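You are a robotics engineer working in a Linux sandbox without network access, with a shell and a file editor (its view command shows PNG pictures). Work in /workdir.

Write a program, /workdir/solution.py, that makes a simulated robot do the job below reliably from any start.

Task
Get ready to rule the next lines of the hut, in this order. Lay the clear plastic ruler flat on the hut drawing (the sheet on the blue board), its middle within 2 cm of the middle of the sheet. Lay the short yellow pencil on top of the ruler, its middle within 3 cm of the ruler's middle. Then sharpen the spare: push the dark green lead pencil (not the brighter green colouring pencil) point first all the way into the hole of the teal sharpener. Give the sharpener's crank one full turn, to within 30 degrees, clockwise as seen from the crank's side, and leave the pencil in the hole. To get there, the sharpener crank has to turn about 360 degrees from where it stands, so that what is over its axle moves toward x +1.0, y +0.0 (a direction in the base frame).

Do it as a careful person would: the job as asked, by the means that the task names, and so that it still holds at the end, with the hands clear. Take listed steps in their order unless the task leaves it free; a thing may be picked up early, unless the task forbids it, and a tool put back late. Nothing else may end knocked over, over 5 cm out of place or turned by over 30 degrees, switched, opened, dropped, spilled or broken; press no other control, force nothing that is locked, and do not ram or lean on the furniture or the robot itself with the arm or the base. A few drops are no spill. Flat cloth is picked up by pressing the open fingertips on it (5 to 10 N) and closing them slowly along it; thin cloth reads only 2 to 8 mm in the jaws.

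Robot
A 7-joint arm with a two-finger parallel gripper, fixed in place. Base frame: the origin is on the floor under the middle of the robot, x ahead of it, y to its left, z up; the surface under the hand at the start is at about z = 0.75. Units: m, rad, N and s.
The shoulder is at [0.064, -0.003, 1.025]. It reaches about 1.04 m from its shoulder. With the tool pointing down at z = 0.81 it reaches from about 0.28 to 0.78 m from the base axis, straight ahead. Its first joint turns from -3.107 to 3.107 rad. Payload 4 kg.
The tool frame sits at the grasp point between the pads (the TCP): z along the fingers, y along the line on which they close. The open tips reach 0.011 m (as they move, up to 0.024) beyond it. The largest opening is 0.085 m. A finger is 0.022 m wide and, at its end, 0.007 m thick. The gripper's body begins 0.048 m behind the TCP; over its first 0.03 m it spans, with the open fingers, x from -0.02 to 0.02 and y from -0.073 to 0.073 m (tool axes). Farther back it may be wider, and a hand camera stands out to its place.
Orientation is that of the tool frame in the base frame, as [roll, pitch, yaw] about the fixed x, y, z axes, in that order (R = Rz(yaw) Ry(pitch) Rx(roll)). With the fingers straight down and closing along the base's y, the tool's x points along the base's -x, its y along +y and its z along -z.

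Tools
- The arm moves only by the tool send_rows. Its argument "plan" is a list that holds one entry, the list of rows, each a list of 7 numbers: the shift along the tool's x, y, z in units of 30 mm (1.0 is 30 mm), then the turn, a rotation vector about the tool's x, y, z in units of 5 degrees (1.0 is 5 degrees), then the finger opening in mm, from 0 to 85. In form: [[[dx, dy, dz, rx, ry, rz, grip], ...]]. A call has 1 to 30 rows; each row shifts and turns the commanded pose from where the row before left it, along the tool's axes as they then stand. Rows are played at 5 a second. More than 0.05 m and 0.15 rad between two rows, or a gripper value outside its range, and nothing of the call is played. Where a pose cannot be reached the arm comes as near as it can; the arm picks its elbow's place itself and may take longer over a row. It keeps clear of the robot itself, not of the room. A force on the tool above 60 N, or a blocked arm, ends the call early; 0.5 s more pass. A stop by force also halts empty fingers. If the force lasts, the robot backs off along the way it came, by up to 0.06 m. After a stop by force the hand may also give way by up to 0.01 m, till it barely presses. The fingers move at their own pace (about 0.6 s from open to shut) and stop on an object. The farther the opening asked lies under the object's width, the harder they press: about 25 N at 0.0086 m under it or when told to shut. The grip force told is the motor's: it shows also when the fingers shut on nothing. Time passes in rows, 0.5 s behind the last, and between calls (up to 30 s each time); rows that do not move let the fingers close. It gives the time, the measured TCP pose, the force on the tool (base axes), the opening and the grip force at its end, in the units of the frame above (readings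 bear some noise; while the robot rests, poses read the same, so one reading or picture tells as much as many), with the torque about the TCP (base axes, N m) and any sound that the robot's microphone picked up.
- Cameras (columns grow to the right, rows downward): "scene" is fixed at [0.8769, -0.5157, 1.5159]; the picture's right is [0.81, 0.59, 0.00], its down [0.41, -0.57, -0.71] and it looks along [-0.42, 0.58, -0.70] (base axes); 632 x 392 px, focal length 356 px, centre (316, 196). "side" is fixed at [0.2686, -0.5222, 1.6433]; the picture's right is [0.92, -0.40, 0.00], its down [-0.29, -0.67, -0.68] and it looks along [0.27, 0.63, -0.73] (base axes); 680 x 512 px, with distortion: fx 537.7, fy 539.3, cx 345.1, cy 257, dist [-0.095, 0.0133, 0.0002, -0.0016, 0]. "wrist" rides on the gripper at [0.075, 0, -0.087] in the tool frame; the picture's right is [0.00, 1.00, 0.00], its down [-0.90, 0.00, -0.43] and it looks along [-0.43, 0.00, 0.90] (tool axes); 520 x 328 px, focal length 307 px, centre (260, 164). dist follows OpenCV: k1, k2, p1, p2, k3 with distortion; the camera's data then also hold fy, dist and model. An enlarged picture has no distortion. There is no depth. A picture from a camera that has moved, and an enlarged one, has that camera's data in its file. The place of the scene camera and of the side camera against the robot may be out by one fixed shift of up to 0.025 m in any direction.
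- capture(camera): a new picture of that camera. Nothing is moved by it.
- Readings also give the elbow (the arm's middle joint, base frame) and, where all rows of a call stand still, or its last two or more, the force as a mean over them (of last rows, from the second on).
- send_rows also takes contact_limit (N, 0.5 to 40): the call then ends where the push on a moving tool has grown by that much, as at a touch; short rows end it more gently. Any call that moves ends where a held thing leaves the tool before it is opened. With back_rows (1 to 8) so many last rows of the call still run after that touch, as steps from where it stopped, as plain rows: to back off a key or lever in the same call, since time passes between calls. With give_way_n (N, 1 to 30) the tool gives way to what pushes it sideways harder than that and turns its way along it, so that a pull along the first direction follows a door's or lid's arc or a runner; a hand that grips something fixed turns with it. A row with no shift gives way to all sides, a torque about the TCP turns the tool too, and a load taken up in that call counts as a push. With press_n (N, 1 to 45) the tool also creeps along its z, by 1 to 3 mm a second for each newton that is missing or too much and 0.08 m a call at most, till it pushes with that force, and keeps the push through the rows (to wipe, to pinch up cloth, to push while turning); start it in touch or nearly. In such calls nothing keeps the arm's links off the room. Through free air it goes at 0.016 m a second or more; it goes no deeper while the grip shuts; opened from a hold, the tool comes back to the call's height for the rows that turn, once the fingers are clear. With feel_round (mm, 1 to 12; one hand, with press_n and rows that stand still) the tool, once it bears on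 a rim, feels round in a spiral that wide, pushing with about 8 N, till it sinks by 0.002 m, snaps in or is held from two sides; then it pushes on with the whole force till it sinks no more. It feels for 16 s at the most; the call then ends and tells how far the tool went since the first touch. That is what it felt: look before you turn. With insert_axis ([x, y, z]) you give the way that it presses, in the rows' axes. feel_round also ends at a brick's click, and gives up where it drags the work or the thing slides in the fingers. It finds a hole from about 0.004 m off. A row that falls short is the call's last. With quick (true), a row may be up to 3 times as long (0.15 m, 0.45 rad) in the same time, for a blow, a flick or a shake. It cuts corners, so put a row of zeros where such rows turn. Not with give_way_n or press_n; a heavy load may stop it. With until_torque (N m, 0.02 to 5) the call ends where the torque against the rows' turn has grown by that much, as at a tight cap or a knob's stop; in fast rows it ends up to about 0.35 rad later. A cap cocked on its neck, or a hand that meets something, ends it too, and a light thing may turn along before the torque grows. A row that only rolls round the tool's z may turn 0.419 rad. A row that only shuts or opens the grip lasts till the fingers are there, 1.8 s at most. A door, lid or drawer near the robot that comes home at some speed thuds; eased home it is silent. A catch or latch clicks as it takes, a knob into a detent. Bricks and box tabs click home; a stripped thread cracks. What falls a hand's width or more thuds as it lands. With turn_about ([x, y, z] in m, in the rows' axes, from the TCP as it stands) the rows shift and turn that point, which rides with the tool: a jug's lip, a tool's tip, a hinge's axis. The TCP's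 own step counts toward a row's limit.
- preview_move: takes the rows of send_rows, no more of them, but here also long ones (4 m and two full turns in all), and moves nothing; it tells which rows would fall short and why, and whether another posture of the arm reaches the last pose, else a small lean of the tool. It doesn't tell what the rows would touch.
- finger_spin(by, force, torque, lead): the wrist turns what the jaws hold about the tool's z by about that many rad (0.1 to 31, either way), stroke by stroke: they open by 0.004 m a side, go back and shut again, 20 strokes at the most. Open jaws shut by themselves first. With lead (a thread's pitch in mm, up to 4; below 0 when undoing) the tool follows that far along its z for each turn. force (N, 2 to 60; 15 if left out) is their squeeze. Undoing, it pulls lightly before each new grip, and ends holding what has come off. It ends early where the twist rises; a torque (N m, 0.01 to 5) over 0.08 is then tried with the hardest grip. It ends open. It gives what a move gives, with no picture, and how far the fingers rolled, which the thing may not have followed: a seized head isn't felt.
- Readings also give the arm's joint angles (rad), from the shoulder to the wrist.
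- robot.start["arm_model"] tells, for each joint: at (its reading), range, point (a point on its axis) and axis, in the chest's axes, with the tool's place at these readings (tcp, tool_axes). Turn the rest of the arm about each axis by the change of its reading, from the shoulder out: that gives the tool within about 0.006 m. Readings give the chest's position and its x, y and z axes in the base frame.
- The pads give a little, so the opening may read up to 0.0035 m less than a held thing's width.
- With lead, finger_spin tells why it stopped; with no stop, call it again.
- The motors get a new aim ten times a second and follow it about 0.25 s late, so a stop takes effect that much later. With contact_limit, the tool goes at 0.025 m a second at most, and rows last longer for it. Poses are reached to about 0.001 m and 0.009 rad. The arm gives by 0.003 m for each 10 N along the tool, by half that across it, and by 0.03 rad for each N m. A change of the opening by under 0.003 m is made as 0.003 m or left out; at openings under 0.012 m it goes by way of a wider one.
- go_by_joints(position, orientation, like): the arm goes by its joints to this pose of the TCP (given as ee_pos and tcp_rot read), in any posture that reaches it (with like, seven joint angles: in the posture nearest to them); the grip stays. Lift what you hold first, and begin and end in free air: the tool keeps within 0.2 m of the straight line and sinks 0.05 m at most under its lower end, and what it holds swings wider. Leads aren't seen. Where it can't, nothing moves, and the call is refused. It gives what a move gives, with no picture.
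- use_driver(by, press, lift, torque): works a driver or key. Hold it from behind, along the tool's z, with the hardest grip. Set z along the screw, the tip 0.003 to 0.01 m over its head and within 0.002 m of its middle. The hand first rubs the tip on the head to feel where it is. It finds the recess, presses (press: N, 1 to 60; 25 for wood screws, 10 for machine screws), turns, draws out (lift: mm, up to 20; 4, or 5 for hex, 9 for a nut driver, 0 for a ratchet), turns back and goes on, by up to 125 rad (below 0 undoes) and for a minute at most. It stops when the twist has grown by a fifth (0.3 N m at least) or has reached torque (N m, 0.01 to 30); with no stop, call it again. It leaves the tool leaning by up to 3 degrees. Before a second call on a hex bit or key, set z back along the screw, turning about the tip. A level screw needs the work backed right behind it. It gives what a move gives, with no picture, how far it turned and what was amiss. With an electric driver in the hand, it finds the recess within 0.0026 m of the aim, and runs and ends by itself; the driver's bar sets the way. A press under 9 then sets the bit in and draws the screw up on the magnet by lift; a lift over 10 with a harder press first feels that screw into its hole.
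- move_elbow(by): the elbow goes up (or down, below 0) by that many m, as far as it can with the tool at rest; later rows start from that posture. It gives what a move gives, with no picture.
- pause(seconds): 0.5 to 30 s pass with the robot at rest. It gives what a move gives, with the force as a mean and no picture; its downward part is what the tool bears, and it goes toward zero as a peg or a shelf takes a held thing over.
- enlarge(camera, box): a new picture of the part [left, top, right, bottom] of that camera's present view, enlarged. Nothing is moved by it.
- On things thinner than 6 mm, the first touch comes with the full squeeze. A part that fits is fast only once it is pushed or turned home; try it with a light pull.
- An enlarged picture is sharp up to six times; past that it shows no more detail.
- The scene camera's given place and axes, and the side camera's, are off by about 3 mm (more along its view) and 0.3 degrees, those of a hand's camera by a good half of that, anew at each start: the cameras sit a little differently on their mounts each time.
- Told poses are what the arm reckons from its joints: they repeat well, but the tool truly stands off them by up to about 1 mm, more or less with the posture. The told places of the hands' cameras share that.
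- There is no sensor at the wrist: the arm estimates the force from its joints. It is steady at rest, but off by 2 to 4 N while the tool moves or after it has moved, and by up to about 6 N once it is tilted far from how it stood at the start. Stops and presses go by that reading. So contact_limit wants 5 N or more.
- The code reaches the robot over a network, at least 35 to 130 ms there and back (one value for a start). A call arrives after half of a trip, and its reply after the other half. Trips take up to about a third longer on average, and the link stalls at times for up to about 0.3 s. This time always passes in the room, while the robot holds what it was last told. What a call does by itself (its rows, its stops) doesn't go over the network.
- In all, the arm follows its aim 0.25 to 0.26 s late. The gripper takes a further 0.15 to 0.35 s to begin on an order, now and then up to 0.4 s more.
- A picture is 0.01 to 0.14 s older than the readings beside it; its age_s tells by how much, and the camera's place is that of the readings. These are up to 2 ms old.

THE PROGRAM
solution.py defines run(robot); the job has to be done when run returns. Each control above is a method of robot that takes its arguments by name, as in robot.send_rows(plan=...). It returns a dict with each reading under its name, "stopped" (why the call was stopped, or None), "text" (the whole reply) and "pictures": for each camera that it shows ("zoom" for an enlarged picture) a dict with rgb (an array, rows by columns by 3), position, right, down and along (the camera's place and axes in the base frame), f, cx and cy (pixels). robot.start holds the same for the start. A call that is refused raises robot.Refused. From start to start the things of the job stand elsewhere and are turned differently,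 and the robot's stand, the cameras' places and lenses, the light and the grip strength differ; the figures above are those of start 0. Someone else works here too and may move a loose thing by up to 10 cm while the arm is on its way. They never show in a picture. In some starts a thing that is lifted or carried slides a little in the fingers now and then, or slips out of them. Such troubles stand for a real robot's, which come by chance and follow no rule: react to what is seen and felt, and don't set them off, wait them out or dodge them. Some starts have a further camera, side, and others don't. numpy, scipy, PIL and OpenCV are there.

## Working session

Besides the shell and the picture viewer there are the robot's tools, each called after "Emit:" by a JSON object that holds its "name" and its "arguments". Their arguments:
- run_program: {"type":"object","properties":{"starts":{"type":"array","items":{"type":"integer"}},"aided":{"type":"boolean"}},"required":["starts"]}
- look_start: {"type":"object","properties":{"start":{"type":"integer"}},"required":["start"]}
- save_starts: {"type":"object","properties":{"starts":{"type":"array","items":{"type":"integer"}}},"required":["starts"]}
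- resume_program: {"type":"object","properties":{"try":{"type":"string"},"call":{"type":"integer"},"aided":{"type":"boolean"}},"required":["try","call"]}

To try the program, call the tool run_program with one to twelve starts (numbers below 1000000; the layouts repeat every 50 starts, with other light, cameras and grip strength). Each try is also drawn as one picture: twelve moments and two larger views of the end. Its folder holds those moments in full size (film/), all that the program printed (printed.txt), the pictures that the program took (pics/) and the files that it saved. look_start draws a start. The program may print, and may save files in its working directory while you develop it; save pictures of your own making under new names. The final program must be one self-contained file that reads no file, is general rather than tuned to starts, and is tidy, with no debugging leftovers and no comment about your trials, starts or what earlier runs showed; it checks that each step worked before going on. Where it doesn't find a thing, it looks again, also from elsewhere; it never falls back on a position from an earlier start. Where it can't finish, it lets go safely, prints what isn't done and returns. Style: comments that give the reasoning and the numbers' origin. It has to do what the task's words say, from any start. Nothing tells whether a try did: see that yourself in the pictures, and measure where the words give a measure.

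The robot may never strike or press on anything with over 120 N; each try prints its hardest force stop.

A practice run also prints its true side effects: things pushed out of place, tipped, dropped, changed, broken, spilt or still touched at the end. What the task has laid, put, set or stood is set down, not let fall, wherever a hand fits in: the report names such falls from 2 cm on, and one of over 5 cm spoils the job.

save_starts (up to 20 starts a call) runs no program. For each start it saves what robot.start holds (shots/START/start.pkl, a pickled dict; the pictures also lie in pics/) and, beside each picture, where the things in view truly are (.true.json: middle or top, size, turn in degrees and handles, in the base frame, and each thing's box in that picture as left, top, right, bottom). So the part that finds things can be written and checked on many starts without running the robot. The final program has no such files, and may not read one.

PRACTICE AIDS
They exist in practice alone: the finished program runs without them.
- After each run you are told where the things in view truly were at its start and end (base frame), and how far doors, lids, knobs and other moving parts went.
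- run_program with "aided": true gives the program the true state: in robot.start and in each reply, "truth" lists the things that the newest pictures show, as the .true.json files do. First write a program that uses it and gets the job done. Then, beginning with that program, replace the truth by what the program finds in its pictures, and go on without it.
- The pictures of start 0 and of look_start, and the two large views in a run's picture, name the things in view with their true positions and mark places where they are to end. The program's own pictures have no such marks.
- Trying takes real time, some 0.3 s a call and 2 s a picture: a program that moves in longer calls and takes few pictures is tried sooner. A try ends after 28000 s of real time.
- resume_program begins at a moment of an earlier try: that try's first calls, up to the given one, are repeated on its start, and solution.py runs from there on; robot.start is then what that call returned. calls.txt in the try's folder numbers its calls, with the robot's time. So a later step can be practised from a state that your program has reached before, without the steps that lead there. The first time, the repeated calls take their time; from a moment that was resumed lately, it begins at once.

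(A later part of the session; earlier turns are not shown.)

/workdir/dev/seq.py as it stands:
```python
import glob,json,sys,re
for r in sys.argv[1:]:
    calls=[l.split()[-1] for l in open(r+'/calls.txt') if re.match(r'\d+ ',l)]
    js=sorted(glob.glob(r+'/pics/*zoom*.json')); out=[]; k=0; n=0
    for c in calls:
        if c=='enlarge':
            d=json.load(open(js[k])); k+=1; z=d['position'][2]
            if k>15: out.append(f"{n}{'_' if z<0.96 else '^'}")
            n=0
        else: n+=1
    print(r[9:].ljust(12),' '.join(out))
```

View /tmp/s2.png

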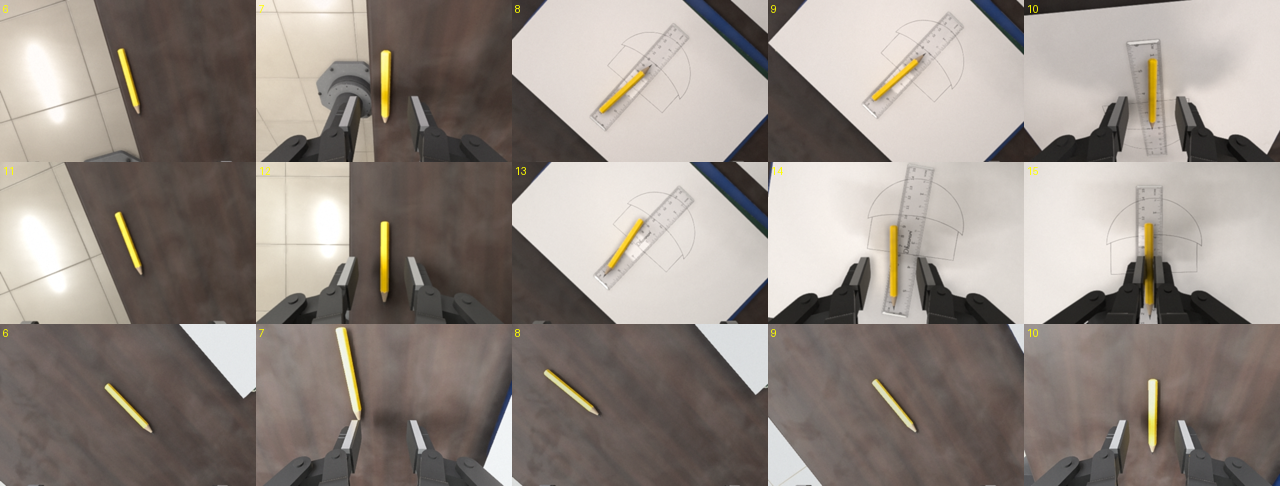

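Emit:
{"name": "run_program", "arguments": {"starts": [445306,362404,829136,895785,448745,772123,308617,148983,225531,47547,135284,866776]}}

```text
start 445306: the program ran to its end; ended at 220 s after 134 calls; force stops 0; side effects: none; picture: runs/084_start445306/film.png
truly, at the start (base frame, m): clear ruler middle [0.342, 0.417, 0.751], turned 0.0 degrees; green writing pad top [0.61, 0.398, 0.763], turned -90.0 degrees; short yellow pencil middle [0.236, 0.53, 0.754], turned -90.0 degrees; green soft lead pencil middle [0.345, -0.243, 0.754], turned -135.0 degrees; hole of the pencil sharpener top [0.6, -0.296, 0.824], turned -90.0 degrees; sharpener crank middle [0.6, -0.347, 0.8], turned to 0.0 degrees (shut 0.0, open 360.0)
truly, at the end (base frame, m): clear ruler middle [0.602, 0.4, 0.764], turned 1.0 degrees; green writing pad top [0.61, 0.398, 0.763], turned -90.0 degrees; short yellow pencil middle [0.598, 0.401, 0.768], turned -179.0 degrees; green soft lead pencil middle [0.599, -0.221, 0.821], turned -89.0 degrees; hole of the pencil sharpener top [0.6, -0.296, 0.824], turned -90.0 degrees; sharpener crank middle [0.598, -0.347, 0.8], turned to 365.5 degrees (shut 0.0, open 360.0); long set square middle [0.549, -0.166, 0.751], turned -86.0 degrees; even-sided set square middle [0.633, -0.036, 0.751], turned -86.0 degrees; shavings drawer middle [0.6, -0.286, 0.768], slid to 0.0 (shut 0.0, open 0.05); red wax crayon middle [0.783, -0.14, 0.759], turned -2.0 degrees; yellow wax crayon middle [0.787, -0.163, 0.759], turned 2.0 degrees; green wax crayon middle [0.783, -0.186, 0.759], turned 0.0 degrees; red coloured pencil middle [0.735, 0.019, 0.758], turned 89.0 degrees; blue wax crayon middle [0.787, -0.209, 0.759],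 turned -2.0 degrees; brown wax crayon middle [0.783, -0.232, 0.759], turned 2.0 degrees; orange crayon tray middle [0.785, -0.2, 0.757], turned -90.0 degrees
truly, parts that move: sharpener crank turns from 0 (shut) to 360 (open) degrees: 0 at the start, 0 to 365.6 on the way, 365.5 at the end; shavings drawer slides from 0 (shut) to 50 (open) mm: 0 at the start, 0 to 0 on the way, 0 at the end; lamp shade turns from -50 (shut) to 50 (open) degrees: -0 at the start, -0 to -0 on the way, -0 at the end; ink pad lid turns from 0 (shut) to 170 (open) degrees: 170 at the start, 170 to 170 on the way, 170 at the end
Done. The ruler lies 3 mm from the sheet's middle and the yellow pencil 4 mm from the ruler's; the green pencil is all the way in and the crank has turned 363 degrees.

start 362404: the program ran to its end; ended at 276 s after 166 calls; force stops 0; side effects: none; picture: runs/084_start362404/film.png
truly, at the start (base frame, m): clear ruler middle [0.455, 0.423, 0.751], turned 0.0 degrees; green writing pad top [0.66, 0.548, 0.763], turned -90.0 degrees; short yellow pencil middle [0.256, 0.421, 0.754], turned -90.0 degrees; green soft lead pencil middle [0.307, 0.106, 0.754], turned 2.0 degrees; hole of the pencil sharpener top [0.65, -0.146, 0.824], turned -90.0 degrees; sharpener crank middle [0.65, -0.197, 0.8], turned to 0.0 degrees (shut 0.0, open 360.0)
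truly, at the end (base frame, m): clear ruler middle [0.653, 0.549, 0.764], turned 0.0 degrees; green writing pad top [0.66, 0.548, 0.763], turned -90.0 degrees; short yellow pencil middle [0.652, 0.547, 0.768], turned -179.0 degrees; green soft lead pencil middle [0.65, -0.071, 0.822], turned -90.0 degrees; hole of the pencil sharpener top [0.65, -0.146, 0.824], turned -90.0 degrees; sharpener crank middle [0.648, -0.197, 0.8], turned to 364.5 degrees (shut 0.0, open 360.0); long set square middle [0.599, -0.016, 0.751], turned -86.0 degrees; shavings drawer middle [0.65, -0.136, 0.768], slid to 0.0 (shut 0.0, open 0.05); even-sided set square middle [0.683, 0.114, 0.751], turned -86.0 degrees; red wax crayon middle [0.833, 0.01, 0.759], turned -2.0 degrees; green wax crayon middle [0.833, -0.036, 0.759], turned 0.0 degrees; yellow wax crayon middle [0.837, -0.013, 0.759], turned 2.0 degrees; blue wax crayon middle [0.837, -0.059, 0.759], turned -2.0 degrees; brown wax crayon middle [0.833, -0.082, 0.759], turned 2.0 degrees; orange crayon tray middle [0.835, -0.05, 0.757], turned -90.0 degrees; red coloured pencil middle [0.785, 0.169, 0.758], turned 89.0 degrees
truly, parts that move: sharpener crank turns from 0 (shut) to 360 (open) degrees: 0 at the start, -0.5 to 364.5 on the way, 364.5 at the end; shavings drawer slides from 0 (shut) to 50 (open) mm: 0 at the start, 0 to 0 on the way, 0 at the end; ink pad lid turns from 0 (shut) to 170 (open) degrees: 170 at the start, 170 to 170 on the way, 170 at the end; lamp shade turns from -50 (shut) to 50 (open) degrees: -0 at the start, -0 to -0 on the way, -0 at the end
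Done. The ruler lies 1 mm from the sheet's middle and the yellow pencil 6 mm from the ruler's; the green pencil is all the way in and the crank has turned 363 degrees.

start 829136: the program ran to its end; ended at 240 s after 139 calls; force stops 0; side effects: none; picture: runs/084_start829136/film.png
truly, at the start (base frame, m): clear ruler middle [0.368, 0.21, 0.751], turned 0.0 degrees; green writing pad top [0.61, 0.498, 0.763], turned -90.0 degrees; short yellow pencil middle [0.402, 0.549, 0.754], turned -90.0 degrees; green soft lead pencil middle [0.291, -0.022, 0.754], turned -110.0 degrees; hole of the pencil sharpener top [0.6, -0.196, 0.824], turned -90.0 degrees; sharpener crank middle [0.6, -0.247, 0.8], turned to 0.0 degrees (shut 0.0, open 360.0); white eraser middle [0.53, 0.245, 0.756], turned -65.0 degrees; protractor middle [0.636, 0.197, 0.751], turned -98.0 degrees; drawing of the hut middle [0.605, 0.5, 0.763], its own corners [[0.71, 0.351, 0.763], [0.71, 0.648, 0.763], [0.5, 0.648, 0.763], [0.5, 0.351, 0.763]], 100% lying open; even-sided set square middle [0.633, 0.064, 0.751], turned -86.0 degrees; green writing pad middle [0.61, 0.498, 0.761], turned 93.0 degrees; blue lap board middle [0.618, 0.499, 0.755], turned 91.0 degrees; lamp shade middle [0.634, 0.542, 1.272], turned to -0.0 degrees (shut -50.0, open 50.0)
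truly, at the end (base frame, m): clear ruler middle [0.603, 0.498, 0.764], turned 0.0 degrees; green writing pad top [0.61, 0.498, 0.763], turned -90.0 degrees; short yellow pencil middle [0.605, 0.495, 0.768], turned -2.0 degrees; green soft lead pencil middle [0.6, -0.121, 0.821], turned -89.0 degrees; hole of the pencil sharpener top [0.6, -0.196, 0.824], turned -90.0 degrees; sharpener crank middle [0.596, -0.247, 0.8], turned to 368.3 degrees (shut 0.0, open 360.0); long set square middle [0.549, -0.066, 0.751], turned -86.0 degrees; shavings drawer middle [0.6, -0.186, 0.768], slid to 0.0 (shut 0.0, open 0.05); even-sided set square middle [0.633, 0.064, 0.751], turned -86.0 degrees; red wax crayon middle [0.783, -0.04, 0.759], turned -2.0 degrees; green wax crayon middle [0.783, -0.086, 0.759], turned 0.0 degrees; yellow wax crayon middle [0.787, -0.063, 0.759], turned 2.0 degrees; blue wax crayon middle [0.787, -0.109, 0.759], turned -2.0 degrees; red coloured pencil middle [0.735, 0.119, 0.758], turned 89.0 degrees; brown wax crayon middle [0.783, -0.132, 0.759], turned 2.0 degrees; orange crayon tray middle [0.785, -0.1, 0.757], turned -90.0 degrees
truly, parts that move: sharpener crank turns from 0 (shut) to 360 (open) degrees: 0 at the start, 0 to 368.5 on the way, 368.3 at the end; lamp shade turns from -50 (shut) to 50 (open) degrees: -0 at the start, -0 to -0 on the way, -0 at the end; shavings drawer slides from 0 (shut) to 50 (open) mm: 0 at the start, 0 to 0 on the way, 0 at the end; ink pad lid turns from 0 (shut) to 170 (open) degrees: 170 at the start, 170 to 170 on the way, 170 at the end
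Done. The ruler lies 4 mm from the sheet's middle and the yellow pencil 6 mm from the ruler's; the green pencil is all the way in and the crank has turned 366 degrees.

start 895785: the program ran to its end; ended at 264 s after 157 calls; force stops 0; side effects: none; picture: runs/084_start895785/film.png
truly, at the start (base frame, m): clear ruler middle [0.356, 0.226, 0.751], turned 0.0 degrees; green writing pad top [0.61, 0.498, 0.763], turned -90.0 degrees; short yellow pencil middle [0.463, 0.472, 0.754], turned -90.0 degrees; green soft lead pencil middle [0.492, 0.111, 0.754], turned 68.0 degrees; hole of the pencil sharpener top [0.6, -0.196, 0.824], turned -90.0 degrees; sharpener crank middle [0.6, -0.247, 0.8], turned to 0.0 degrees (shut 0.0, open 360.0); white eraser middle [0.53, 0.245, 0.756], turned -65.0 degrees; long set square middle [0.549, -0.066, 0.751], turned -86.0 degrees; even-sided set square middle [0.633, 0.065, 0.751], turned -86.0 degrees; protractor middle [0.636, 0.197, 0.751], turned -98.0 degrees; red coloured pencil middle [0.735, 0.119, 0.758], turned 89.0 degrees; orange coloured pencil middle [0.754, 0.112, 0.758], turned 90.0 degrees; shavings drawer middle [0.6, -0.186, 0.768], slid to 0.0 (shut 0.0, open 0.05)
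truly, at the end (base frame, m): clear ruler middle [0.608, 0.501, 0.764], turned 0.0 degrees; green writing pad top [0.61, 0.498, 0.763], turned -90.0 degrees; short yellow pencil middle [0.615, 0.501, 0.768], turned -3.0 degrees; green soft lead pencil middle [0.6, -0.121, 0.821], turned -90.0 degrees; hole of the pencil sharpener top [0.6, -0.196, 0.824], turned -90.0 degrees; sharpener crank middle [0.598, -0.247, 0.8], turned to 365.9 degrees (shut 0.0, open 360.0); long set square middle [0.549, -0.066, 0.751], turned -86.0 degrees; shavings drawer middle [0.6, -0.186, 0.768], slid to 0.0 (shut 0.0, open 0.05); even-sided set square middle [0.633, 0.065, 0.751], turned -86.0 degrees; red wax crayon middle [0.783, -0.04, 0.759], turned -2.0 degrees; green wax crayon middle [0.783, -0.086, 0.759], turned 0.0 degrees; yellow wax crayon middle [0.787, -0.063, 0.759], turned 2.0 degrees; blue wax crayon middle [0.787, -0.109, 0.759], turned -2.0 degrees; red coloured pencil middle [0.735, 0.119, 0.758], turned 89.0 degrees; brown wax crayon middle [0.783, -0.132, 0.759], turned 2.0 degrees; orange crayon tray middle [0.785, -0.1, 0.757], turned -90.0 degrees
truly, parts that move: sharpener crank turns from 0 (shut) to 360 (open) degrees: 0 at the start, 0 to 366.2 on the way, 365.9 at the end; shavings drawer slides from 0 (shut) to 50 (open) mm: 0 at the start, 0 to 0 on the way, 0 at the end; ink pad lid turns from 0 (shut) to 170 (open) degrees: 170 at the start, 170 to 170 on the way, 170 at the end; lamp shade turns from -50 (shut) to 50 (open) degrees: -0 at the start, -0 to -0 on the way, -0 at the end
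Done. The ruler lies 5 mm from the sheet's middle and the yellow pencil 2 mm from the ruler's; the green pencil is all the way in and the crank has turned 363 degrees.

start 448745: the program ran to its end; ended at 277 s after 159 calls; force stops 0; side effects: none; picture: runs/084_start448745/film.png
truly, at the start (base frame, m): clear ruler middle [0.337, 0.278, 0.751], turned 0.0 degrees; green writing pad top [0.66, 0.548, 0.763], turned -90.0 degrees; short yellow pencil middle [0.527, 0.525, 0.754], turned -90.0 degrees; green soft lead pencil middle [0.466, 0.394, 0.754], turned -98.0 degrees; hole of the pencil sharpener top [0.65, -0.146, 0.824], turned -90.0 degrees; sharpener crank middle [0.65, -0.197, 0.8], turned to 0.0 degrees (shut 0.0, open 360.0); long set square middle [0.599, -0.016, 0.751], turned -86.0 degrees
truly, at the end (base frame, m): clear ruler middle [0.652, 0.551, 0.764], turned 0.0 degrees; green writing pad top [0.66, 0.548, 0.763], turned -90.0 degrees; short yellow pencil middle [0.642, 0.557, 0.768], turned 178.0 degrees; green soft lead pencil middle [0.65, -0.071, 0.821], turned -90.0 degrees; hole of the pencil sharpener top [0.65, -0.146, 0.824], turned -90.0 degrees; sharpener crank middle [0.649, -0.197, 0.8], turned to 361.5 degrees (shut 0.0, open 360.0); long set square middle [0.599, -0.016, 0.751], turned -86.0 degrees; shavings drawer middle [0.65, -0.136, 0.768], slid to 0.0 (shut 0.0, open 0.05); even-sided set square middle [0.683, 0.114, 0.751], turned -86.0 degrees; red wax crayon middle [0.833, 0.01, 0.759], turned -2.0 degrees; green wax crayon middle [0.833, -0.036, 0.759], turned 0.0 degrees; yellow wax crayon middle [0.837, -0.013, 0.759], turned 2.0 degrees; blue wax crayon middle [0.837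, -0.059, 0.759], turned -2.0 degrees; brown wax crayon middle [0.833, -0.082, 0.759], turned 2.0 degrees; orange crayon tray middle [0.835, -0.05, 0.757], turned -90.0 degrees; red coloured pencil middle [0.785, 0.169, 0.758], turned 89.0 degrees
truly, parts that move: sharpener crank turns from 0 (shut) to 360 (open) degrees: 0 at the start, -1.6 to 361.6 on the way, 361.5 at the end; shavings drawer slides from 0 (shut) to 50 (open) mm: 0 at the start, 0 to 0 on the way, 0 at the end; ink pad lid turns from 0 (shut) to 170 (open) degrees: 170 at the start, 170 to 170 on the way, 170 at the end; lamp shade turns from -50 (shut) to 50 (open) degrees: -0 at the start, -0 to -0 on the way, -0 at the end
Done. The ruler lies 3 mm from the sheet's middle and the yellow pencil 4 mm from the ruler's; the green pencil is all the way in and the crank has turned 363 degrees.

start 772123: the program ran to its end; ended at 252 s after 148 calls; force stops 0; side effects: none; picture: runs/084_start772123/film.png
truly, at the start (base frame, m): clear ruler middle [0.469, 0.189, 0.751], turned 0.0 degrees; green writing pad top [0.66, 0.548, 0.763], turned -90.0 degrees; short yellow pencil middle [0.354, 0.46, 0.754], turned -90.0 degrees; green soft lead pencil middle [0.305, 0.003, 0.754], turned 1.0 degrees; hole of the pencil sharpener top [0.65, -0.146, 0.824], turned -90.0 degrees; sharpener crank middle [0.65, -0.197, 0.8], turned to 0.0 degrees (shut 0.0, open 360.0); long set square middle [0.599, -0.016, 0.751], turned -86.0 degrees; even-sided set square middle [0.683, 0.114, 0.751], turned -86.0 degrees; shavings drawer middle [0.65, -0.136, 0.768], slid to 0.0 (shut 0.0, open 0.05); white eraser middle [0.58, 0.295, 0.756], turned -65.0 degrees
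truly, at the end (base frame, m): clear ruler middle [0.658, 0.548, 0.764], turned 0.0 degrees; green writing pad top [0.66, 0.548, 0.763], turned -90.0 degrees; short yellow pencil middle [0.653, 0.55, 0.768], turned 180.0 degrees; green soft lead pencil middle [0.65, -0.071, 0.822], turned -91.0 degrees; hole of the pencil sharpener top [0.65, -0.146, 0.824], turned -90.0 degrees; sharpener crank middle [0.649, -0.197, 0.8], turned to 362.9 degrees (shut 0.0, open 360.0); long set square middle [0.599, -0.016, 0.751], turned -86.0 degrees; shavings drawer middle [0.65, -0.136, 0.768], slid to 0.0 (shut 0.0, open 0.05); even-sided set square middle [0.683, 0.114, 0.751], turned -86.0 degrees; red wax crayon middle [0.833, 0.01, 0.759], turned -2.0 degrees; green wax crayon middle [0.833, -0.036, 0.759], turned 0.0 degrees; yellow wax crayon middle [0.837, -0.013, 0.759], turned 2.0 degrees; blue wax crayon middle [0.837, -0.059, 0.759], turned -2.0 degrees; brown wax crayon middle [0.833, -0.082, 0.759], turned 2.0 degrees; orange crayon tray middle [0.835, -0.05, 0.757], turned -90.0 degrees; red coloured pencil middle [0.785, 0.169, 0.758], turned 89.0 degrees
truly, parts that move: sharpener crank turns from 0 (shut) to 360 (open) degrees: 0 at the start, -2 to 362.9 on the way, 362.9 at the end; shavings drawer slides from 0 (shut) to 50 (open) mm: 0 at the start, 0 to 0 on the way, 0 at the end; ink pad lid turns from 0 (shut) to 170 (open) degrees: 170 at the start, 170 to 170 on the way, 170 at the end; lamp shade turns from -50 (shut) to 50 (open) degrees: -0 at the start, -0 to -0 on the way, -0 at the end
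Done. The ruler lies 4 mm from the sheet's middle and the yellow pencil 3 mm from the ruler's; the green pencil is all the way in and the crank has turned 360 degrees.

start 308617: the program ran to its end; ended at 273 s after 164 calls; force stops 0; side effects: none; picture: runs/084_start308617/film.png
truly, at the start (base frame, m): clear ruler middle [0.304, 0.088, 0.751], turned 0.0 degrees; green writing pad top [0.61, 0.448, 0.763], turned -90.0 degrees; short yellow pencil middle [0.404, 0.551, 0.754], turned -90.0 degrees; green soft lead pencil middle [0.425, -0.184, 0.754], turned -94.0 degrees; hole of the pencil sharpener top [0.6, -0.246, 0.824], turned -90.0 degrees; sharpener crank middle [0.6, -0.297, 0.8], turned to 0.0 degrees (shut 0.0, open 360.0); white eraser middle [0.53, 0.195, 0.756], turned -65.0 degrees; lamp shade middle [0.634, 0.492, 1.272], turned to -0.0 degrees (shut -50.0, open 50.0); protractor middle [0.636, 0.147, 0.751], turned -98.0 degrees; drawing of the hut middle [0.605, 0.45, 0.763], its own corners [[0.71, 0.301, 0.763], [0.71, 0.598, 0.763], [0.5, 0.598, 0.763], [0.5, 0.301, 0.763]], 100% lying open; green writing pad middle [0.61, 0.448, 0.761], turned 93.0 degrees; blue lap board middle [0.618, 0.449, 0.755], turned 91.0 degrees; even-sided set square middle [0.633, 0.014, 0.751], turned -86.0 degrees; red coloured pencil middle [0.735, 0.069, 0.758], turned 89.0 degrees
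truly, at the end (base frame, m): clear ruler middle [0.605, 0.448, 0.764], turned -1.0 degrees; green writing pad top [0.61, 0.448, 0.763], turned -90.0 degrees; short yellow pencil middle [0.604, 0.448, 0.768], turned -180.0 degrees; green soft lead pencil middle [0.601, -0.171, 0.821], turned -91.0 degrees; hole of the pencil sharpener top [0.6, -0.246, 0.824], turned -90.0 degrees; sharpener crank middle [0.599, -0.297, 0.8], turned to 362.5 degrees (shut 0.0, open 360.0); long set square middle [0.549, -0.116, 0.751], turned -86.0 degrees; shavings drawer middle [0.6, -0.236, 0.768], slid to 0.0 (shut 0.0, open 0.05); even-sided set square middle [0.633, 0.014, 0.751], turned -86.0 degrees; red wax crayon middle [0.783, -0.09, 0.759], turned -2.0 degrees; green wax crayon middle [0.783, -0.136, 0.759], turned 0.0 degrees; yellow wax crayon middle [0.787, -0.113, 0.759], turned 2.0 degrees; red coloured pencil middle [0.735, 0.069, 0.758], turned 89.0 degrees; blue wax crayon middle [0.787, -0.159, 0.759], turned -2.0 degrees; brown wax crayon middle [0.783, -0.182, 0.759], turned 2.0 degrees; orange crayon tray middle [0.785, -0.15, 0.757], turned -90.0 degrees
truly, parts that move: sharpener crank turns from 0 (shut) to 360 (open) degrees: 0 at the start, -3.8 to 363 on the way, 362.5 at the end; lamp shade turns from -50 (shut) to 50 (open) degrees: -0 at the start, -0 to -0 on the way, -0 at the end; shavings drawer slides from 0 (shut) to 50 (open) mm: 0 at the start, 0 to 0 on the way, 0 at the end; ink pad lid turns from 0 (shut) to 170 (open) degrees: 170 at the start, 170 to 170 on the way, 170 at the end; watercolour box lid turns from 0 (shut) to 115 (open) degrees: 115 at the start, 115 to 115 on the way, 115 at the end
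Done. The ruler lies 2 mm from the sheet's middle and the yellow pencil 6 mm from the ruler's; the green pencil is all the way in and the crank has turned 363 degrees.

start 148983: the program ran to its end; ended at 304 s after 177 calls; force stops 0; side effects: none; picture: runs/084_start148983/film.png
truly, at the start (base frame, m): clear ruler middle [0.369, 0.166, 0.751], turned 0.0 degrees; green writing pad top [0.61, 0.448, 0.763], turned -90.0 degrees; short yellow pencil middle [0.249, 0.494, 0.754], turned -90.0 degrees; green soft lead pencil middle [0.335, -0.169, 0.754], turned 155.0 degrees; hole of the pencil sharpener top [0.6, -0.246, 0.824], turned -90.0 degrees; sharpener crank middle [0.6, -0.297, 0.8], turned to 0.0 degrees (shut 0.0, open 360.0); long set square middle [0.549, -0.116, 0.751], turned -86.0 degrees; even-sided set square middle [0.633, 0.015, 0.751], turned -86.0 degrees; white eraser middle [0.53, 0.195, 0.756], turned -65.0 degrees; protractor middle [0.636, 0.147, 0.751], turned -98.0 degrees; shavings drawer middle [0.6, -0.236, 0.768], slid to 0.0 (shut 0.0, open 0.05)
truly, at the end (base frame, m): clear ruler middle [0.607, 0.445, 0.764], turned 0.0 degrees; green writing pad top [0.61, 0.448, 0.763], turned -90.0 degrees; short yellow pencil middle [0.605, 0.443, 0.768], turned -180.0 degrees; green soft lead pencil middle [0.599, -0.171, 0.821], turned -89.0 degrees; hole of the pencil sharpener top [0.6, -0.246, 0.824], turned -90.0 degrees; sharpener crank middle [0.599, -0.297, 0.8], turned to 361.5 degrees (shut 0.0, open 360.0); long set square middle [0.549, -0.116, 0.751], turned -86.0 degrees; shavings drawer middle [0.6, -0.236, 0.768], slid to 0.0 (shut 0.0, open 0.05); even-sided set square middle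 [0.633, 0.015, 0.751], turned -86.0 degrees; red wax crayon middle [0.783, -0.09, 0.759], turned -2.0 degrees; green wax crayon middle [0.783, -0.136, 0.759], turned 0.0 degrees; yellow wax crayon middle [0.787, -0.113, 0.759], turned 2.0 degrees; red coloured pencil middle [0.735, 0.069, 0.758], turned 89.0 degrees; blue wax crayon middle [0.787, -0.159, 0.759], turned -2.0 degrees; brown wax crayon middle [0.783, -0.182, 0.759], turned 2.0 degrees; orange crayon tray middle [0.785, -0.15, 0.757], turned -90.0 degrees
truly, parts that move: sharpener crank turns from 0 (shut) to 360 (open) degrees: 0 at the start, -0.7 to 361.6 on the way, 361.5 at the end; shavings drawer slides from 0 (shut) to 50 (open) mm: 0 at the start, 0 to 0 on the way, 0 at the end; right table drawer slides from 0 (shut) to 320 (open) mm: 0 at the start, 0 to 0 on the way, 0 at the end; lamp shade turns from -50 (shut) to 50 (open) degrees: -0 at the start, -0 to -0 on the way, -0 at the end; ink pad lid turns from 0 (shut) to 170 (open) degrees: 170 at the start, 170 to 170 on the way, 170 at the end; left table drawer slides from 0 (shut) to 320 (open) mm: 0 at the start, 0 to 0 on the way, 0 at the end
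Done. The ruler lies 5 mm from the sheet's middle and the yellow pencil 6 mm from the ruler's; the green pencil is all the way in and the crank has turned 363 degrees.

start 225531: the program ran to its end; ended at 251 s after 143 calls; force stops 0; side effects: none; picture: runs/084_start225531/film.png
truly, at the start (base frame, m): clear ruler middle [0.383, 0.35, 0.751], turned 0.0 degrees; green writing pad top [0.61, 0.498, 0.763], turned -90.0 degrees; short yellow pencil middle [0.275, 0.71, 0.754], turned -90.0 degrees; green soft lead pencil middle [0.292, 0.191, 0.754], turned -110.0 degrees; hole of the pencil sharpener top [0.6, -0.196, 0.824], turned -90.0 degrees; sharpener crank middle [0.6, -0.247, 0.8], turned to 0.0 degrees (shut 0.0, open 360.0); long set square middle [0.549, -0.066, 0.751], turned -86.0 degrees; shavings drawer middle [0.6, -0.186, 0.768], slid to 0.0 (shut 0.0, open 0.05); even-sided set square middle [0.633, 0.064, 0.751], turned -86.0 degrees; white eraser middle [0.53, 0.245, 0.756], turned -65.0 degrees; protractor middle [0.636, 0.197, 0.751], turned -98.0 degrees; red wax crayon middle [0.783, -0.04, 0.759], turned -2.0 degrees; green wax crayon middle [0.783, -0.086, 0.759], turned 0.0 degrees; red coloured pencil middle [0.735, 0.119, 0.758], turned 89.0 degrees; yellow wax crayon middle [0.787, -0.063, 0.759], turned 2.0 degrees; blue wax crayon middle [0.787, -0.109, 0.759], turned -2.0 degrees
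truly, at the end (base frame, m): clear ruler middle [0.606, 0.5, 0.764], turned 1.0 degrees; green writing pad top [0.61, 0.498, 0.763], turned -90.0 degrees; short yellow pencil middle [0.601, 0.497, 0.768], turned -180.0 degrees; green soft lead pencil middle [0.599, -0.121, 0.821], turned -89.0 degrees; hole of the pencil sharpener top [0.6, -0.196, 0.824], turned -90.0 degrees; sharpener crank middle [0.598, -0.247, 0.8], turned to 365.1 degrees (shut 0.0, open 360.0); long set square middle [0.549, -0.066, 0.751], turned -86.0 degrees; shavings drawer middle [0.6, -0.186, 0.768], slid to 0.0 (shut 0.0, open 0.05); even-sided set square middle [0.633, 0.064, 0.751], turned -86.0 degrees; red wax crayon middle [0.783, -0.04, 0.759], turned -2.0 degrees; green wax crayon middle [0.783, -0.086, 0.759], turned 0.0 degrees; yellow wax crayon middle [0.787, -0.063, 0.759], turned 2.0 degrees; blue wax crayon middle [0.787, -0.109, 0.759], turned -2.0 degrees; red coloured pencil middle [0.735, 0.119, 0.758], turned 89.0 degrees; brown wax crayon middle [0.783, -0.132, 0.759], turned 2.0 degrees; orange crayon tray middle [0.785, -0.1, 0.757], turned -90.0 degrees
truly, parts that move: sharpener crank turns from 0 (shut) to 360 (open) degrees: 0 at the start, 0 to 365.1 on the way, 365.1 at the end; shavings drawer slides from 0 (shut) to 50 (open) mm: 0 at the start, 0 to 0 on the way, 0 at the end; ink pad lid turns from 0 (shut) to 170 (open) degrees: 170 at the start, 170 to 170 on the way, 170 at the end; watercolour box lid turns from 0 (shut) to 115 (open) degrees: 115 at the start, 115 to 115 on the way, 115 at the end
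Done. The ruler lies 3 mm from the sheet's middle and the yellow pencil 2 mm from the ruler's; the green pencil is all the way in and the crank has turned 366 degrees.

start 47547: the program ran to its end; ended at 224 s after 136 calls; force stops 0; side effects: none; picture: runs/084_start47547/film.png
truly, at the start (base frame, m): clear ruler middle [0.366, 0.331, 0.751], turned 0.0 degrees; green writing pad top [0.66, 0.548, 0.763], turned -90.0 degrees; short yellow pencil middle [0.508, 0.368, 0.754], turned -90.0 degrees; green soft lead pencil middle [0.465, -0.092, 0.754], turned 68.0 degrees; hole of the pencil sharpener top [0.65, -0.146, 0.824], turned -90.0 degrees; sharpener crank middle [0.65, -0.197, 0.8], turned to 0.0 degrees (shut 0.0, open 360.0); long set square middle [0.599, -0.016, 0.751], turned -86.0 degrees; shavings drawer middle [0.65, -0.136, 0.768], slid to 0.0 (shut 0.0, open 0.05)
truly, at the end (base frame, m): clear ruler middle [0.652, 0.545, 0.764], turned 0.0 degrees; green writing pad top [0.66, 0.548, 0.763], turned -90.0 degrees; short yellow pencil middle [0.652, 0.543, 0.768], turned 179.0 degrees; green soft lead pencil middle [0.651, -0.071, 0.821], turned -91.0 degrees; hole of the pencil sharpener top [0.65, -0.146, 0.824], turned -90.0 degrees; sharpener crank middle [0.648, -0.197, 0.8], turned to 364.8 degrees (shut 0.0, open 360.0); long set square middle [0.599, -0.016, 0.751], turned -86.0 degrees; shavings drawer middle [0.65, -0.136, 0.768], slid to 0.0 (shut 0.0, open 0.05); even-sided set square middle [0.683, 0.115, 0.751], turned -86.0 degrees; red wax crayon middle [0.833, 0.01, 0.759], turned -2.0 degrees; green wax crayon middle [0.833, -0.036, 0.759], turned 0.0 degrees; yellow wax crayon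 middle [0.837, -0.013, 0.759], turned 2.0 degrees; blue wax crayon middle [0.837, -0.059, 0.759], turned -2.0 degrees; brown wax crayon middle [0.833, -0.082, 0.759], turned 2.0 degrees; orange crayon tray middle [0.835, -0.05, 0.757], turned -90.0 degrees; red coloured pencil middle [0.785, 0.169, 0.758], turned 89.0 degrees
truly, parts that move: sharpener crank turns from 0 (shut) to 360 (open) degrees: 0 at the start, 0 to 364.8 on the way, 364.8 at the end; shavings drawer slides from 0 (shut) to 50 (open) mm: 0 at the start, 0 to 0 on the way, 0 at the end; ink pad lid turns from 0 (shut) to 170 (open) degrees: 170 at the start, 170 to 170 on the way, 170 at the end; lamp shade turns from -50 (shut) to 50 (open) degrees: -0 at the start, -0 to -0 on the way, -0 at the end
Done. The ruler lies 5 mm from the sheet's middle and the yellow pencil 7 mm from the ruler's; the green pencil is all the way in and the crank has turned 363 degrees.

start 135284: the program ran to its end; ended at 263 s after 150 calls; force stops 0; side effects: none; picture: runs/084_start135284/film.png
truly, at the start (base frame, m): clear ruler middle [0.305, 0.256, 0.751], turned 0.0 degrees; green writing pad top [0.66, 0.548, 0.763], turned -90.0 degrees; short yellow pencil middle [0.458, 0.746, 0.754], turned -90.0 degrees; green soft lead pencil middle [0.437, 0.239, 0.754], turned 85.0 degrees; hole of the pencil sharpener top [0.65, -0.146, 0.824], turned -90.0 degrees; sharpener crank middle [0.65, -0.197, 0.8], turned to 0.0 degrees (shut 0.0, open 360.0)
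truly, at the end (base frame, m): clear ruler middle [0.655, 0.554, 0.764], turned 0.0 degrees; green writing pad top [0.66, 0.548, 0.763], turned -90.0 degrees; short yellow pencil middle [0.652, 0.554, 0.768], turned 178.0 degrees; green soft lead pencil middle [0.65, -0.071, 0.821], turned -90.0 degrees; hole of the pencil sharpener top [0.65, -0.146, 0.824], turned -90.0 degrees; sharpener crank middle [0.647, -0.197, 0.8], turned to 367.4 degrees (shut 0.0, open 360.0); long set square middle [0.599, -0.016, 0.751], turned -86.0 degrees; shavings drawer middle [0.65, -0.136, 0.768], slid to 0.0 (shut 0.0, open 0.05); even-sided set square middle [0.683, 0.115, 0.751], turned -86.0 degrees; red wax crayon middle [0.833, 0.01, 0.759], turned -2.0 degrees; green wax crayon middle [0.833, -0.036, 0.759], turned 0.0 degrees; yellow wax crayon middle [0.837, -0.013, 0.759], turned 2.0 degrees; blue wax crayon middle [0.837, -0.059, 0.759], turned -2.0 degrees; brown wax crayon middle [0.833, -0.082, 0.759], turned 2.0 degrees; red coloured pencil middle [0.785, 0.169, 0.758], turned 89.0 degrees; orange crayon tray middle [0.835, -0.05, 0.757], turned -90.0 degrees
truly, parts that move: sharpener crank turns from 0 (shut) to 360 (open) degrees: 0 at the start, 0 to 367.4 on the way, 367.4 at the end; shavings drawer slides from 0 (shut) to 50 (open) mm: 0 at the start, 0 to 0 on the way, 0 at the end; ink pad lid turns from 0 (shut) to 170 (open) degrees: 170 at the start, 170 to 170 on the way, 170 at the end; lamp shade turns from -50 (shut) to 50 (open) degrees: -0 at the start, -0 to -0 on the way, -0 at the end; watercolour box lid turns from 0 (shut) to 115 (open) degrees: 115 at the start, 115 to 115 on the way, 115 at the end
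Done. The ruler lies 3 mm from the sheet's middle and the yellow pencil 3 mm from the ruler's; the green pencil is all the way in and the crank has turned 366 degrees.

start 866776: the program ran to its end; ended at 235 s after 145 calls; force stops 0; side effects: none; picture: runs/084_start866776/film.png
truly, at the start (base frame, m): clear ruler middle [0.403, 0.584, 0.751], turned 0.0 degrees; green writing pad top [0.66, 0.548, 0.763], turned -90.0 degrees; short yellow pencil middle [0.407, 0.329, 0.754], turned -90.0 degrees; green soft lead pencil middle [0.483, 0.345, 0.754], turned -111.0 degrees; hole of the pencil sharpener top [0.65, -0.146, 0.824], turned -90.0 degrees; sharpener crank middle [0.65, -0.197, 0.8], turned to 0.0 degrees (shut 0.0, open 360.0); long set square middle [0.599, -0.016, 0.751], turned -86.0 degrees
truly, at the end (base frame, m): clear ruler middle [0.652, 0.551, 0.764], turned 0.0 degrees; green writing pad top [0.66, 0.548, 0.763], turned -90.0 degrees; short yellow pencil middle [0.65, 0.55, 0.768], turned 179.0 degrees; green soft lead pencil middle [0.651, -0.071, 0.821], turned -91.0 degrees; hole of the pencil sharpener top [0.65, -0.146, 0.824], turned -90.0 degrees; sharpener crank middle [0.649, -0.197, 0.8], turned to 363.5 degrees (shut 0.0, open 360.0); long set square middle [0.599, -0.016, 0.751], turned -86.0 degrees; shavings drawer middle [0.65, -0.136, 0.768], slid to 0.0 (shut 0.0, open 0.05); even-sided set square middle [0.683, 0.115, 0.751], turned -86.0 degrees; red wax crayon middle [0.833, 0.01, 0.759], turned -2.0 degrees; green wax crayon middle [0.833, -0.036, 0.759], turned 0.0 degrees; yellow wax crayon middle [0.837, -0.013, 0.759], turned 2.0 degrees; blue wax crayon middle [0.837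, -0.059, 0.759], turned -2.0 degrees; brown wax crayon middle [0.833, -0.082, 0.759], turned 2.0 degrees; orange crayon tray middle [0.835, -0.05, 0.757], turned -90.0 degrees; red coloured pencil middle [0.785, 0.169, 0.758], turned 89.0 degrees
truly, parts that move: sharpener crank turns from 0 (shut) to 360 (open) degrees: 0 at the start, -1.2 to 363.6 on the way, 363.5 at the end; ink pad lid turns from 0 (shut) to 170 (open) degrees: 170 at the start, 170 to 170 on the way, 170 at the end; shavings drawer slides from 0 (shut) to 50 (open) mm: 0 at the start, 0 to 0 on the way, 0 at the end; lamp shade turns from -50 (shut) to 50 (open) degrees: -0 at the start, -0 to -0 on the way, -0 at the end
Done. The ruler lies 1 mm from the sheet's middle and the yellow pencil 5 mm from the ruler's; the green pencil is all the way in and the crank has turned 363 degrees.
```

```bash
cd /workdir && md5sum solution.py final_candidate.py && wc -l solution.py && ls runs | tail -4 && python3 dev/seq.py runs/084_* 2>&1 | cut -c1-600 | head -60
```

```text
cf818c41beec0e69fc092a0de93e1b3f  solution.py
cf818c41beec0e69fc092a0de93e1b3f  final_candidate.py
1453 solution.py
084_start772123
084_start829136
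084_start866776
084_start895785
start135284  1^ 2_ 4^ 1^ 2_ 5^ 2_ 5^ 2_ 12^ 1^ 1^ 2_ 6_ 6^ 1^ 1^ 2_ 12_ 6^ 1^ 14^ 1^ 1^ 1^ 1^
start148983  1^ 2_ 5^ 2_ 5^ 2_ 5^ 2_ 5^ 2_ 5^ 2_ 5^ 2_ 13^ 1^ 1^ 2_ 6_ 6^ 1^ 1^ 3_ 11_ 6^ 1^ 14^ 1^ 1^ 1^ 1^
start225531  1^ 2_ 5^ 2_ 5^ 2_ 12^ 1^ 1^ 2_ 7_ 8^ 1^ 1^ 2_ 11_ 6^ 1^ 14^ 2^ 1^ 1^ 1^
start308617  1^ 2_ 5^ 2_ 5^ 2_ 13^ 1^ 1^ 2_ 4^ 1^ 2_ 9^ 2_ 6_ 6^ 1^ 1^ 1^ 1^ 2_ 8_ 6^ 1^ 14^ 1^ 1^ 1^ 1^
start362404  1^ 1^ 2_ 5^ 2_ 5^ 2_ 5^ 2_ 7^ 1^ 2_ 13^ 1^ 1^ 2_ 6_ 6^ 1^ 1^ 2_ 11_ 7^ 1^ 15^ 1^ 1^ 1^ 1^
start445306  1^ 2_ 5^ 2_ 12^ 1^ 1^ 2_ 7_ 6^ 1^ 1^ 3_ 11_ 6^ 1^ 15^ 1^ 1^ 1^ 1^
start448745  1^ 1^ 2_ 4^ 1^ 7^ 2_ 5^ 2_ 5^ 2_ 12^ 1^ 1^ 3_ 6_ 6^ 1^ 1^ 2_ 8_ 7^ 1^ 15^ 1^ 1^ 1^ 1^
start47547   1^ 2_ 5^ 2_ 13^ 1^ 1^ 4_ 6_ 6^ 1^ 1^ 2_ 12_ 7^ 1^ 14^ 1^ 1^ 1^ 1^
start772123  1^ 2_ 5^ 2_ 5^ 2_ 13^ 1^ 1^ 3_ 6_ 6^ 1^ 1^ 3_ 9_ 6^ 1^ 12^ 9^ 1^ 1^ 1^ 1^
start829136  1^ 2_ 5^ 2_ 5^ 2_ 13^ 1^ 1^ 2_ 6_ 7^ 1^ 1^ 2_ 9_ 6^ 1^ 14^ 1^ 1^ 1^ 1^
start866776  1^ 2_ 5^ 3_ 12^ 1^ 1^ 3_ 4^ 1^ 4_ 6_ 7^ 1^ 1^ 2_ 9_ 6^ 1^ 16^ 1^ 1^ 1^ 1^
start895785  1^ 2_ 4^ 1^ 2_ 5^ 2_ 5^ 3_ 12^ 1^ 1^ 4_ 6_ 7^ 1^ 1^ 3_ 12_ 6^ 1^ 15^ 2^ 1^ 1^ 1^
```

```bash
cd /workdir && for d in runs/083_* runs/084_*; do echo "== $d: $(wc -l < $d/calls.txt) calls"; head -c 600 $d/printed.txt; done; cat dev/strip.py
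```

```text
== runs/083_start200858: 135 calls
Done. The ruler lies 3 mm from the sheet's middle and the yellow pencil 4 mm from the ruler's; the green pencil is all the way in and the crank has turned 366 degrees.
== runs/083_start245080: 211 calls
Done. The ruler lies 1 mm from the sheet's middle and the yellow pencil 3 mm from the ruler's; the green pencil is all the way in and the crank has turned 360 degrees.
== runs/083_start26978: 139 calls
Done. The ruler lies 1 mm from the sheet's middle and the yellow pencil 2 mm from the ruler's; the green pencil is all the way in and the crank has turned 366 degrees.
== runs/083_start583025: 140 calls
Done. The ruler lies 3 mm from the sheet's middle and the yellow pencil 4 mm from the ruler's; the green pencil is all the way in and the crank has turned 363 degrees.
== runs/083_start73759: 129 calls
Done. The ruler lies 1 mm from the sheet's middle and the yellow pencil 4 mm from the ruler's; the green pencil is all the way in and the crank has turned 363 degrees.
== runs/083_start751294: 144 calls
Done. The ruler lies 1 mm from the sheet's middle and the yellow pencil 6 mm from the ruler's; the green pencil is all the way in and the crank has turned 360 degrees.
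== runs/083_start792091: 146 calls
Done. The ruler lies 3 mm from the sheet's middle and the yellow pencil 1 mm from the ruler's; the green pencil is all the way in and the crank has turned 363 degrees.
== runs/083_start864750: 141 calls
Done. The ruler lies 1 mm from the sheet's middle and the yellow pencil 4 mm from the ruler's; the green pencil is all the way in and the crank has turned 363 degrees.
== runs/083_start864990: 154 calls
Done. The ruler lies 1 mm from the sheet's middle and the yellow pencil 3 mm from the ruler's; the green pencil is all the way in and the crank has turned 363 degrees.
== runs/083_start898411: 167 calls
Done. The ruler lies 2 mm from the sheet's middle and the yellow pencil 2 mm from the ruler's; the green pencil is all the way in and the crank has turned 363 degrees.
== runs/083_start917020: 139 calls
Done. The ruler lies 1 mm from the sheet's middle and the yellow pencil 4 mm from the ruler's; the green pencil is all the way in and the crank has turned 363 degrees.
== runs/083_start951807: 146 calls
Done. The ruler lies 4 mm from the sheet's middle and the yellow pencil 1 mm from the ruler's; the green pencil is all the way in and the crank has turned 363 degrees.
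== runs/084_start135284: 150 calls
Done. The ruler lies 3 mm from the sheet's middle and the yellow pencil 3 mm from the ruler's; the green pencil is all the way in and the crank has turned 366 degrees.
== runs/084_start148983: 177 calls
Done. The ruler lies 5 mm from the sheet's middle and the yellow pencil 6 mm from the ruler's; the green pencil is all the way in and the crank has turned 363 degrees.
== runs/084_start225531: 143 calls
Done. The ruler lies 3 mm from the sheet's middle and the yellow pencil 2 mm from the ruler's; the green pencil is all the way in and the crank has turned 366 degrees.
== runs/084_start308617: 164 calls
Done. The ruler lies 2 mm from the sheet's middle and the yellow pencil 6 mm from the ruler's; the green pencil is all the way in and the crank has turned 363 degrees.
== runs/084_start362404: 166 calls
Done. The ruler lies 1 mm from the sheet's middle and the yellow pencil 6 mm from the ruler's; the green pencil is all the way in and the crank has turned 363 degrees.
== runs/084_start445306: 134 calls
Done. The ruler lies 3 mm from the sheet's middle and the yellow pencil 4 mm from the ruler's; the green pencil is all the way in and the crank has turned 363 degrees.
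== runs/084_start448745: 159 calls
Done. The ruler lies 3 mm from the sheet's middle and the yellow pencil 4 mm from the ruler's; the green pencil is all the way in and the crank has turned 363 degrees.
== runs/084_start47547: 136 calls
Done. The ruler lies 5 mm from the sheet's middle and the yellow pencil 7 mm from the ruler's; the green pencil is all the way in and the crank has turned 363 degrees.
== runs/084_start772123: 148 calls
Done. The ruler lies 4 mm from the sheet's middle and the yellow pencil 3 mm from the ruler's; the green pencil is all the way in and the crank has turned 360 degrees.
== runs/084_start829136: 139 calls
Done. The ruler lies 4 mm from the sheet's middle and the yellow pencil 6 mm from the ruler's; the green pencil is all the way in and the crank has turned 366 degrees.
== runs/084_start866776: 145 calls
Done. The ruler lies 1 mm from the sheet's middle and the yellow pencil 5 mm from the ruler's; the green pencil is all the way in and the crank has turned 363 degrees.
== runs/084_start895785: 157 calls
Done. The ruler lies 5 mm from the sheet's middle and the yellow pencil 2 mm from the ruler's; the green pencil is all the way in and the crank has turned 363 degrees.
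import sys,glob
from PIL import Image, ImageDraw
r=sys.argv[1]; a,b=int(sys.argv[2]),int(sys.argv[3])
fs=sorted(glob.glob(r+'/pics/*zoom.png'))[15:][a:b]
W,H=256,162;C=5
m=Image.new('RGB',(W*C,H*((len(fs)+C-1)//C)))
for k,f in enumerate(fs):
    i=Image.open(f).resize((W,H)); ImageDraw.Draw(i).text((3,3),str(a+k),fill=(255,255,0)); m.paste(i,((k%C)*W,(k//C)*H))
m.save(sys.argv[4])
```

```bash
cd /workdir && cat dev/seq.py; ls runs/084_start308617 runs/084_start308617/film | head -40; for s in 308617 362404 866776; do echo == $s; ls runs/084_start$s/pics/*zoom.png | wc -l; done; head -5 runs/084_start308617/calls.txt | cut -c1-300; grep -il "left the\|thud" runs/08[34]_*/calls.txt runs/08[34]_*/printed.txt; for s in 308617 362404 866776; do python3 dev/strip.py runs/084_start$s 0 25 /tmp/s$s.png; done
```

```text
import glob,json,sys,re
for r in sys.argv[1:]:
    calls=[l.split()[-1] for l in open(r+'/calls.txt') if re.match(r'\d+ ',l)]
    js=sorted(glob.glob(r+'/pics/*zoom*.json')); out=[]; k=0; n=0
    for c in calls:
        if c=='enlarge':
            d=json.load(open(js[k])); k+=1; z=d['position'][2]
            if k>15: out.append(f"{n}{'_' if z<0.96 else '^'}")
            n=0
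        else: n+=1
    print(r[9:].ljust(12),' '.join(out))
runs/084_start308617:
calls.txt
film
film.png
pics
printed.txt
solution.py

runs/084_start308617/film:
00_0s.png
01_21s.png
02_44s.png
03_60s.png
04_80s.png
05_99s.png
06_114s.png
07_139s.png
08_168s.png
09_204s.png
10_240s.png
11_273s.png
== 308617
45
== 362404
44
== 866776
39
1 7.9 s go_by_joints
2 11.2 s send_rows
3 11.3 s enlarge
4 14.0 s send_rows
5 14.1 s enlarge
```

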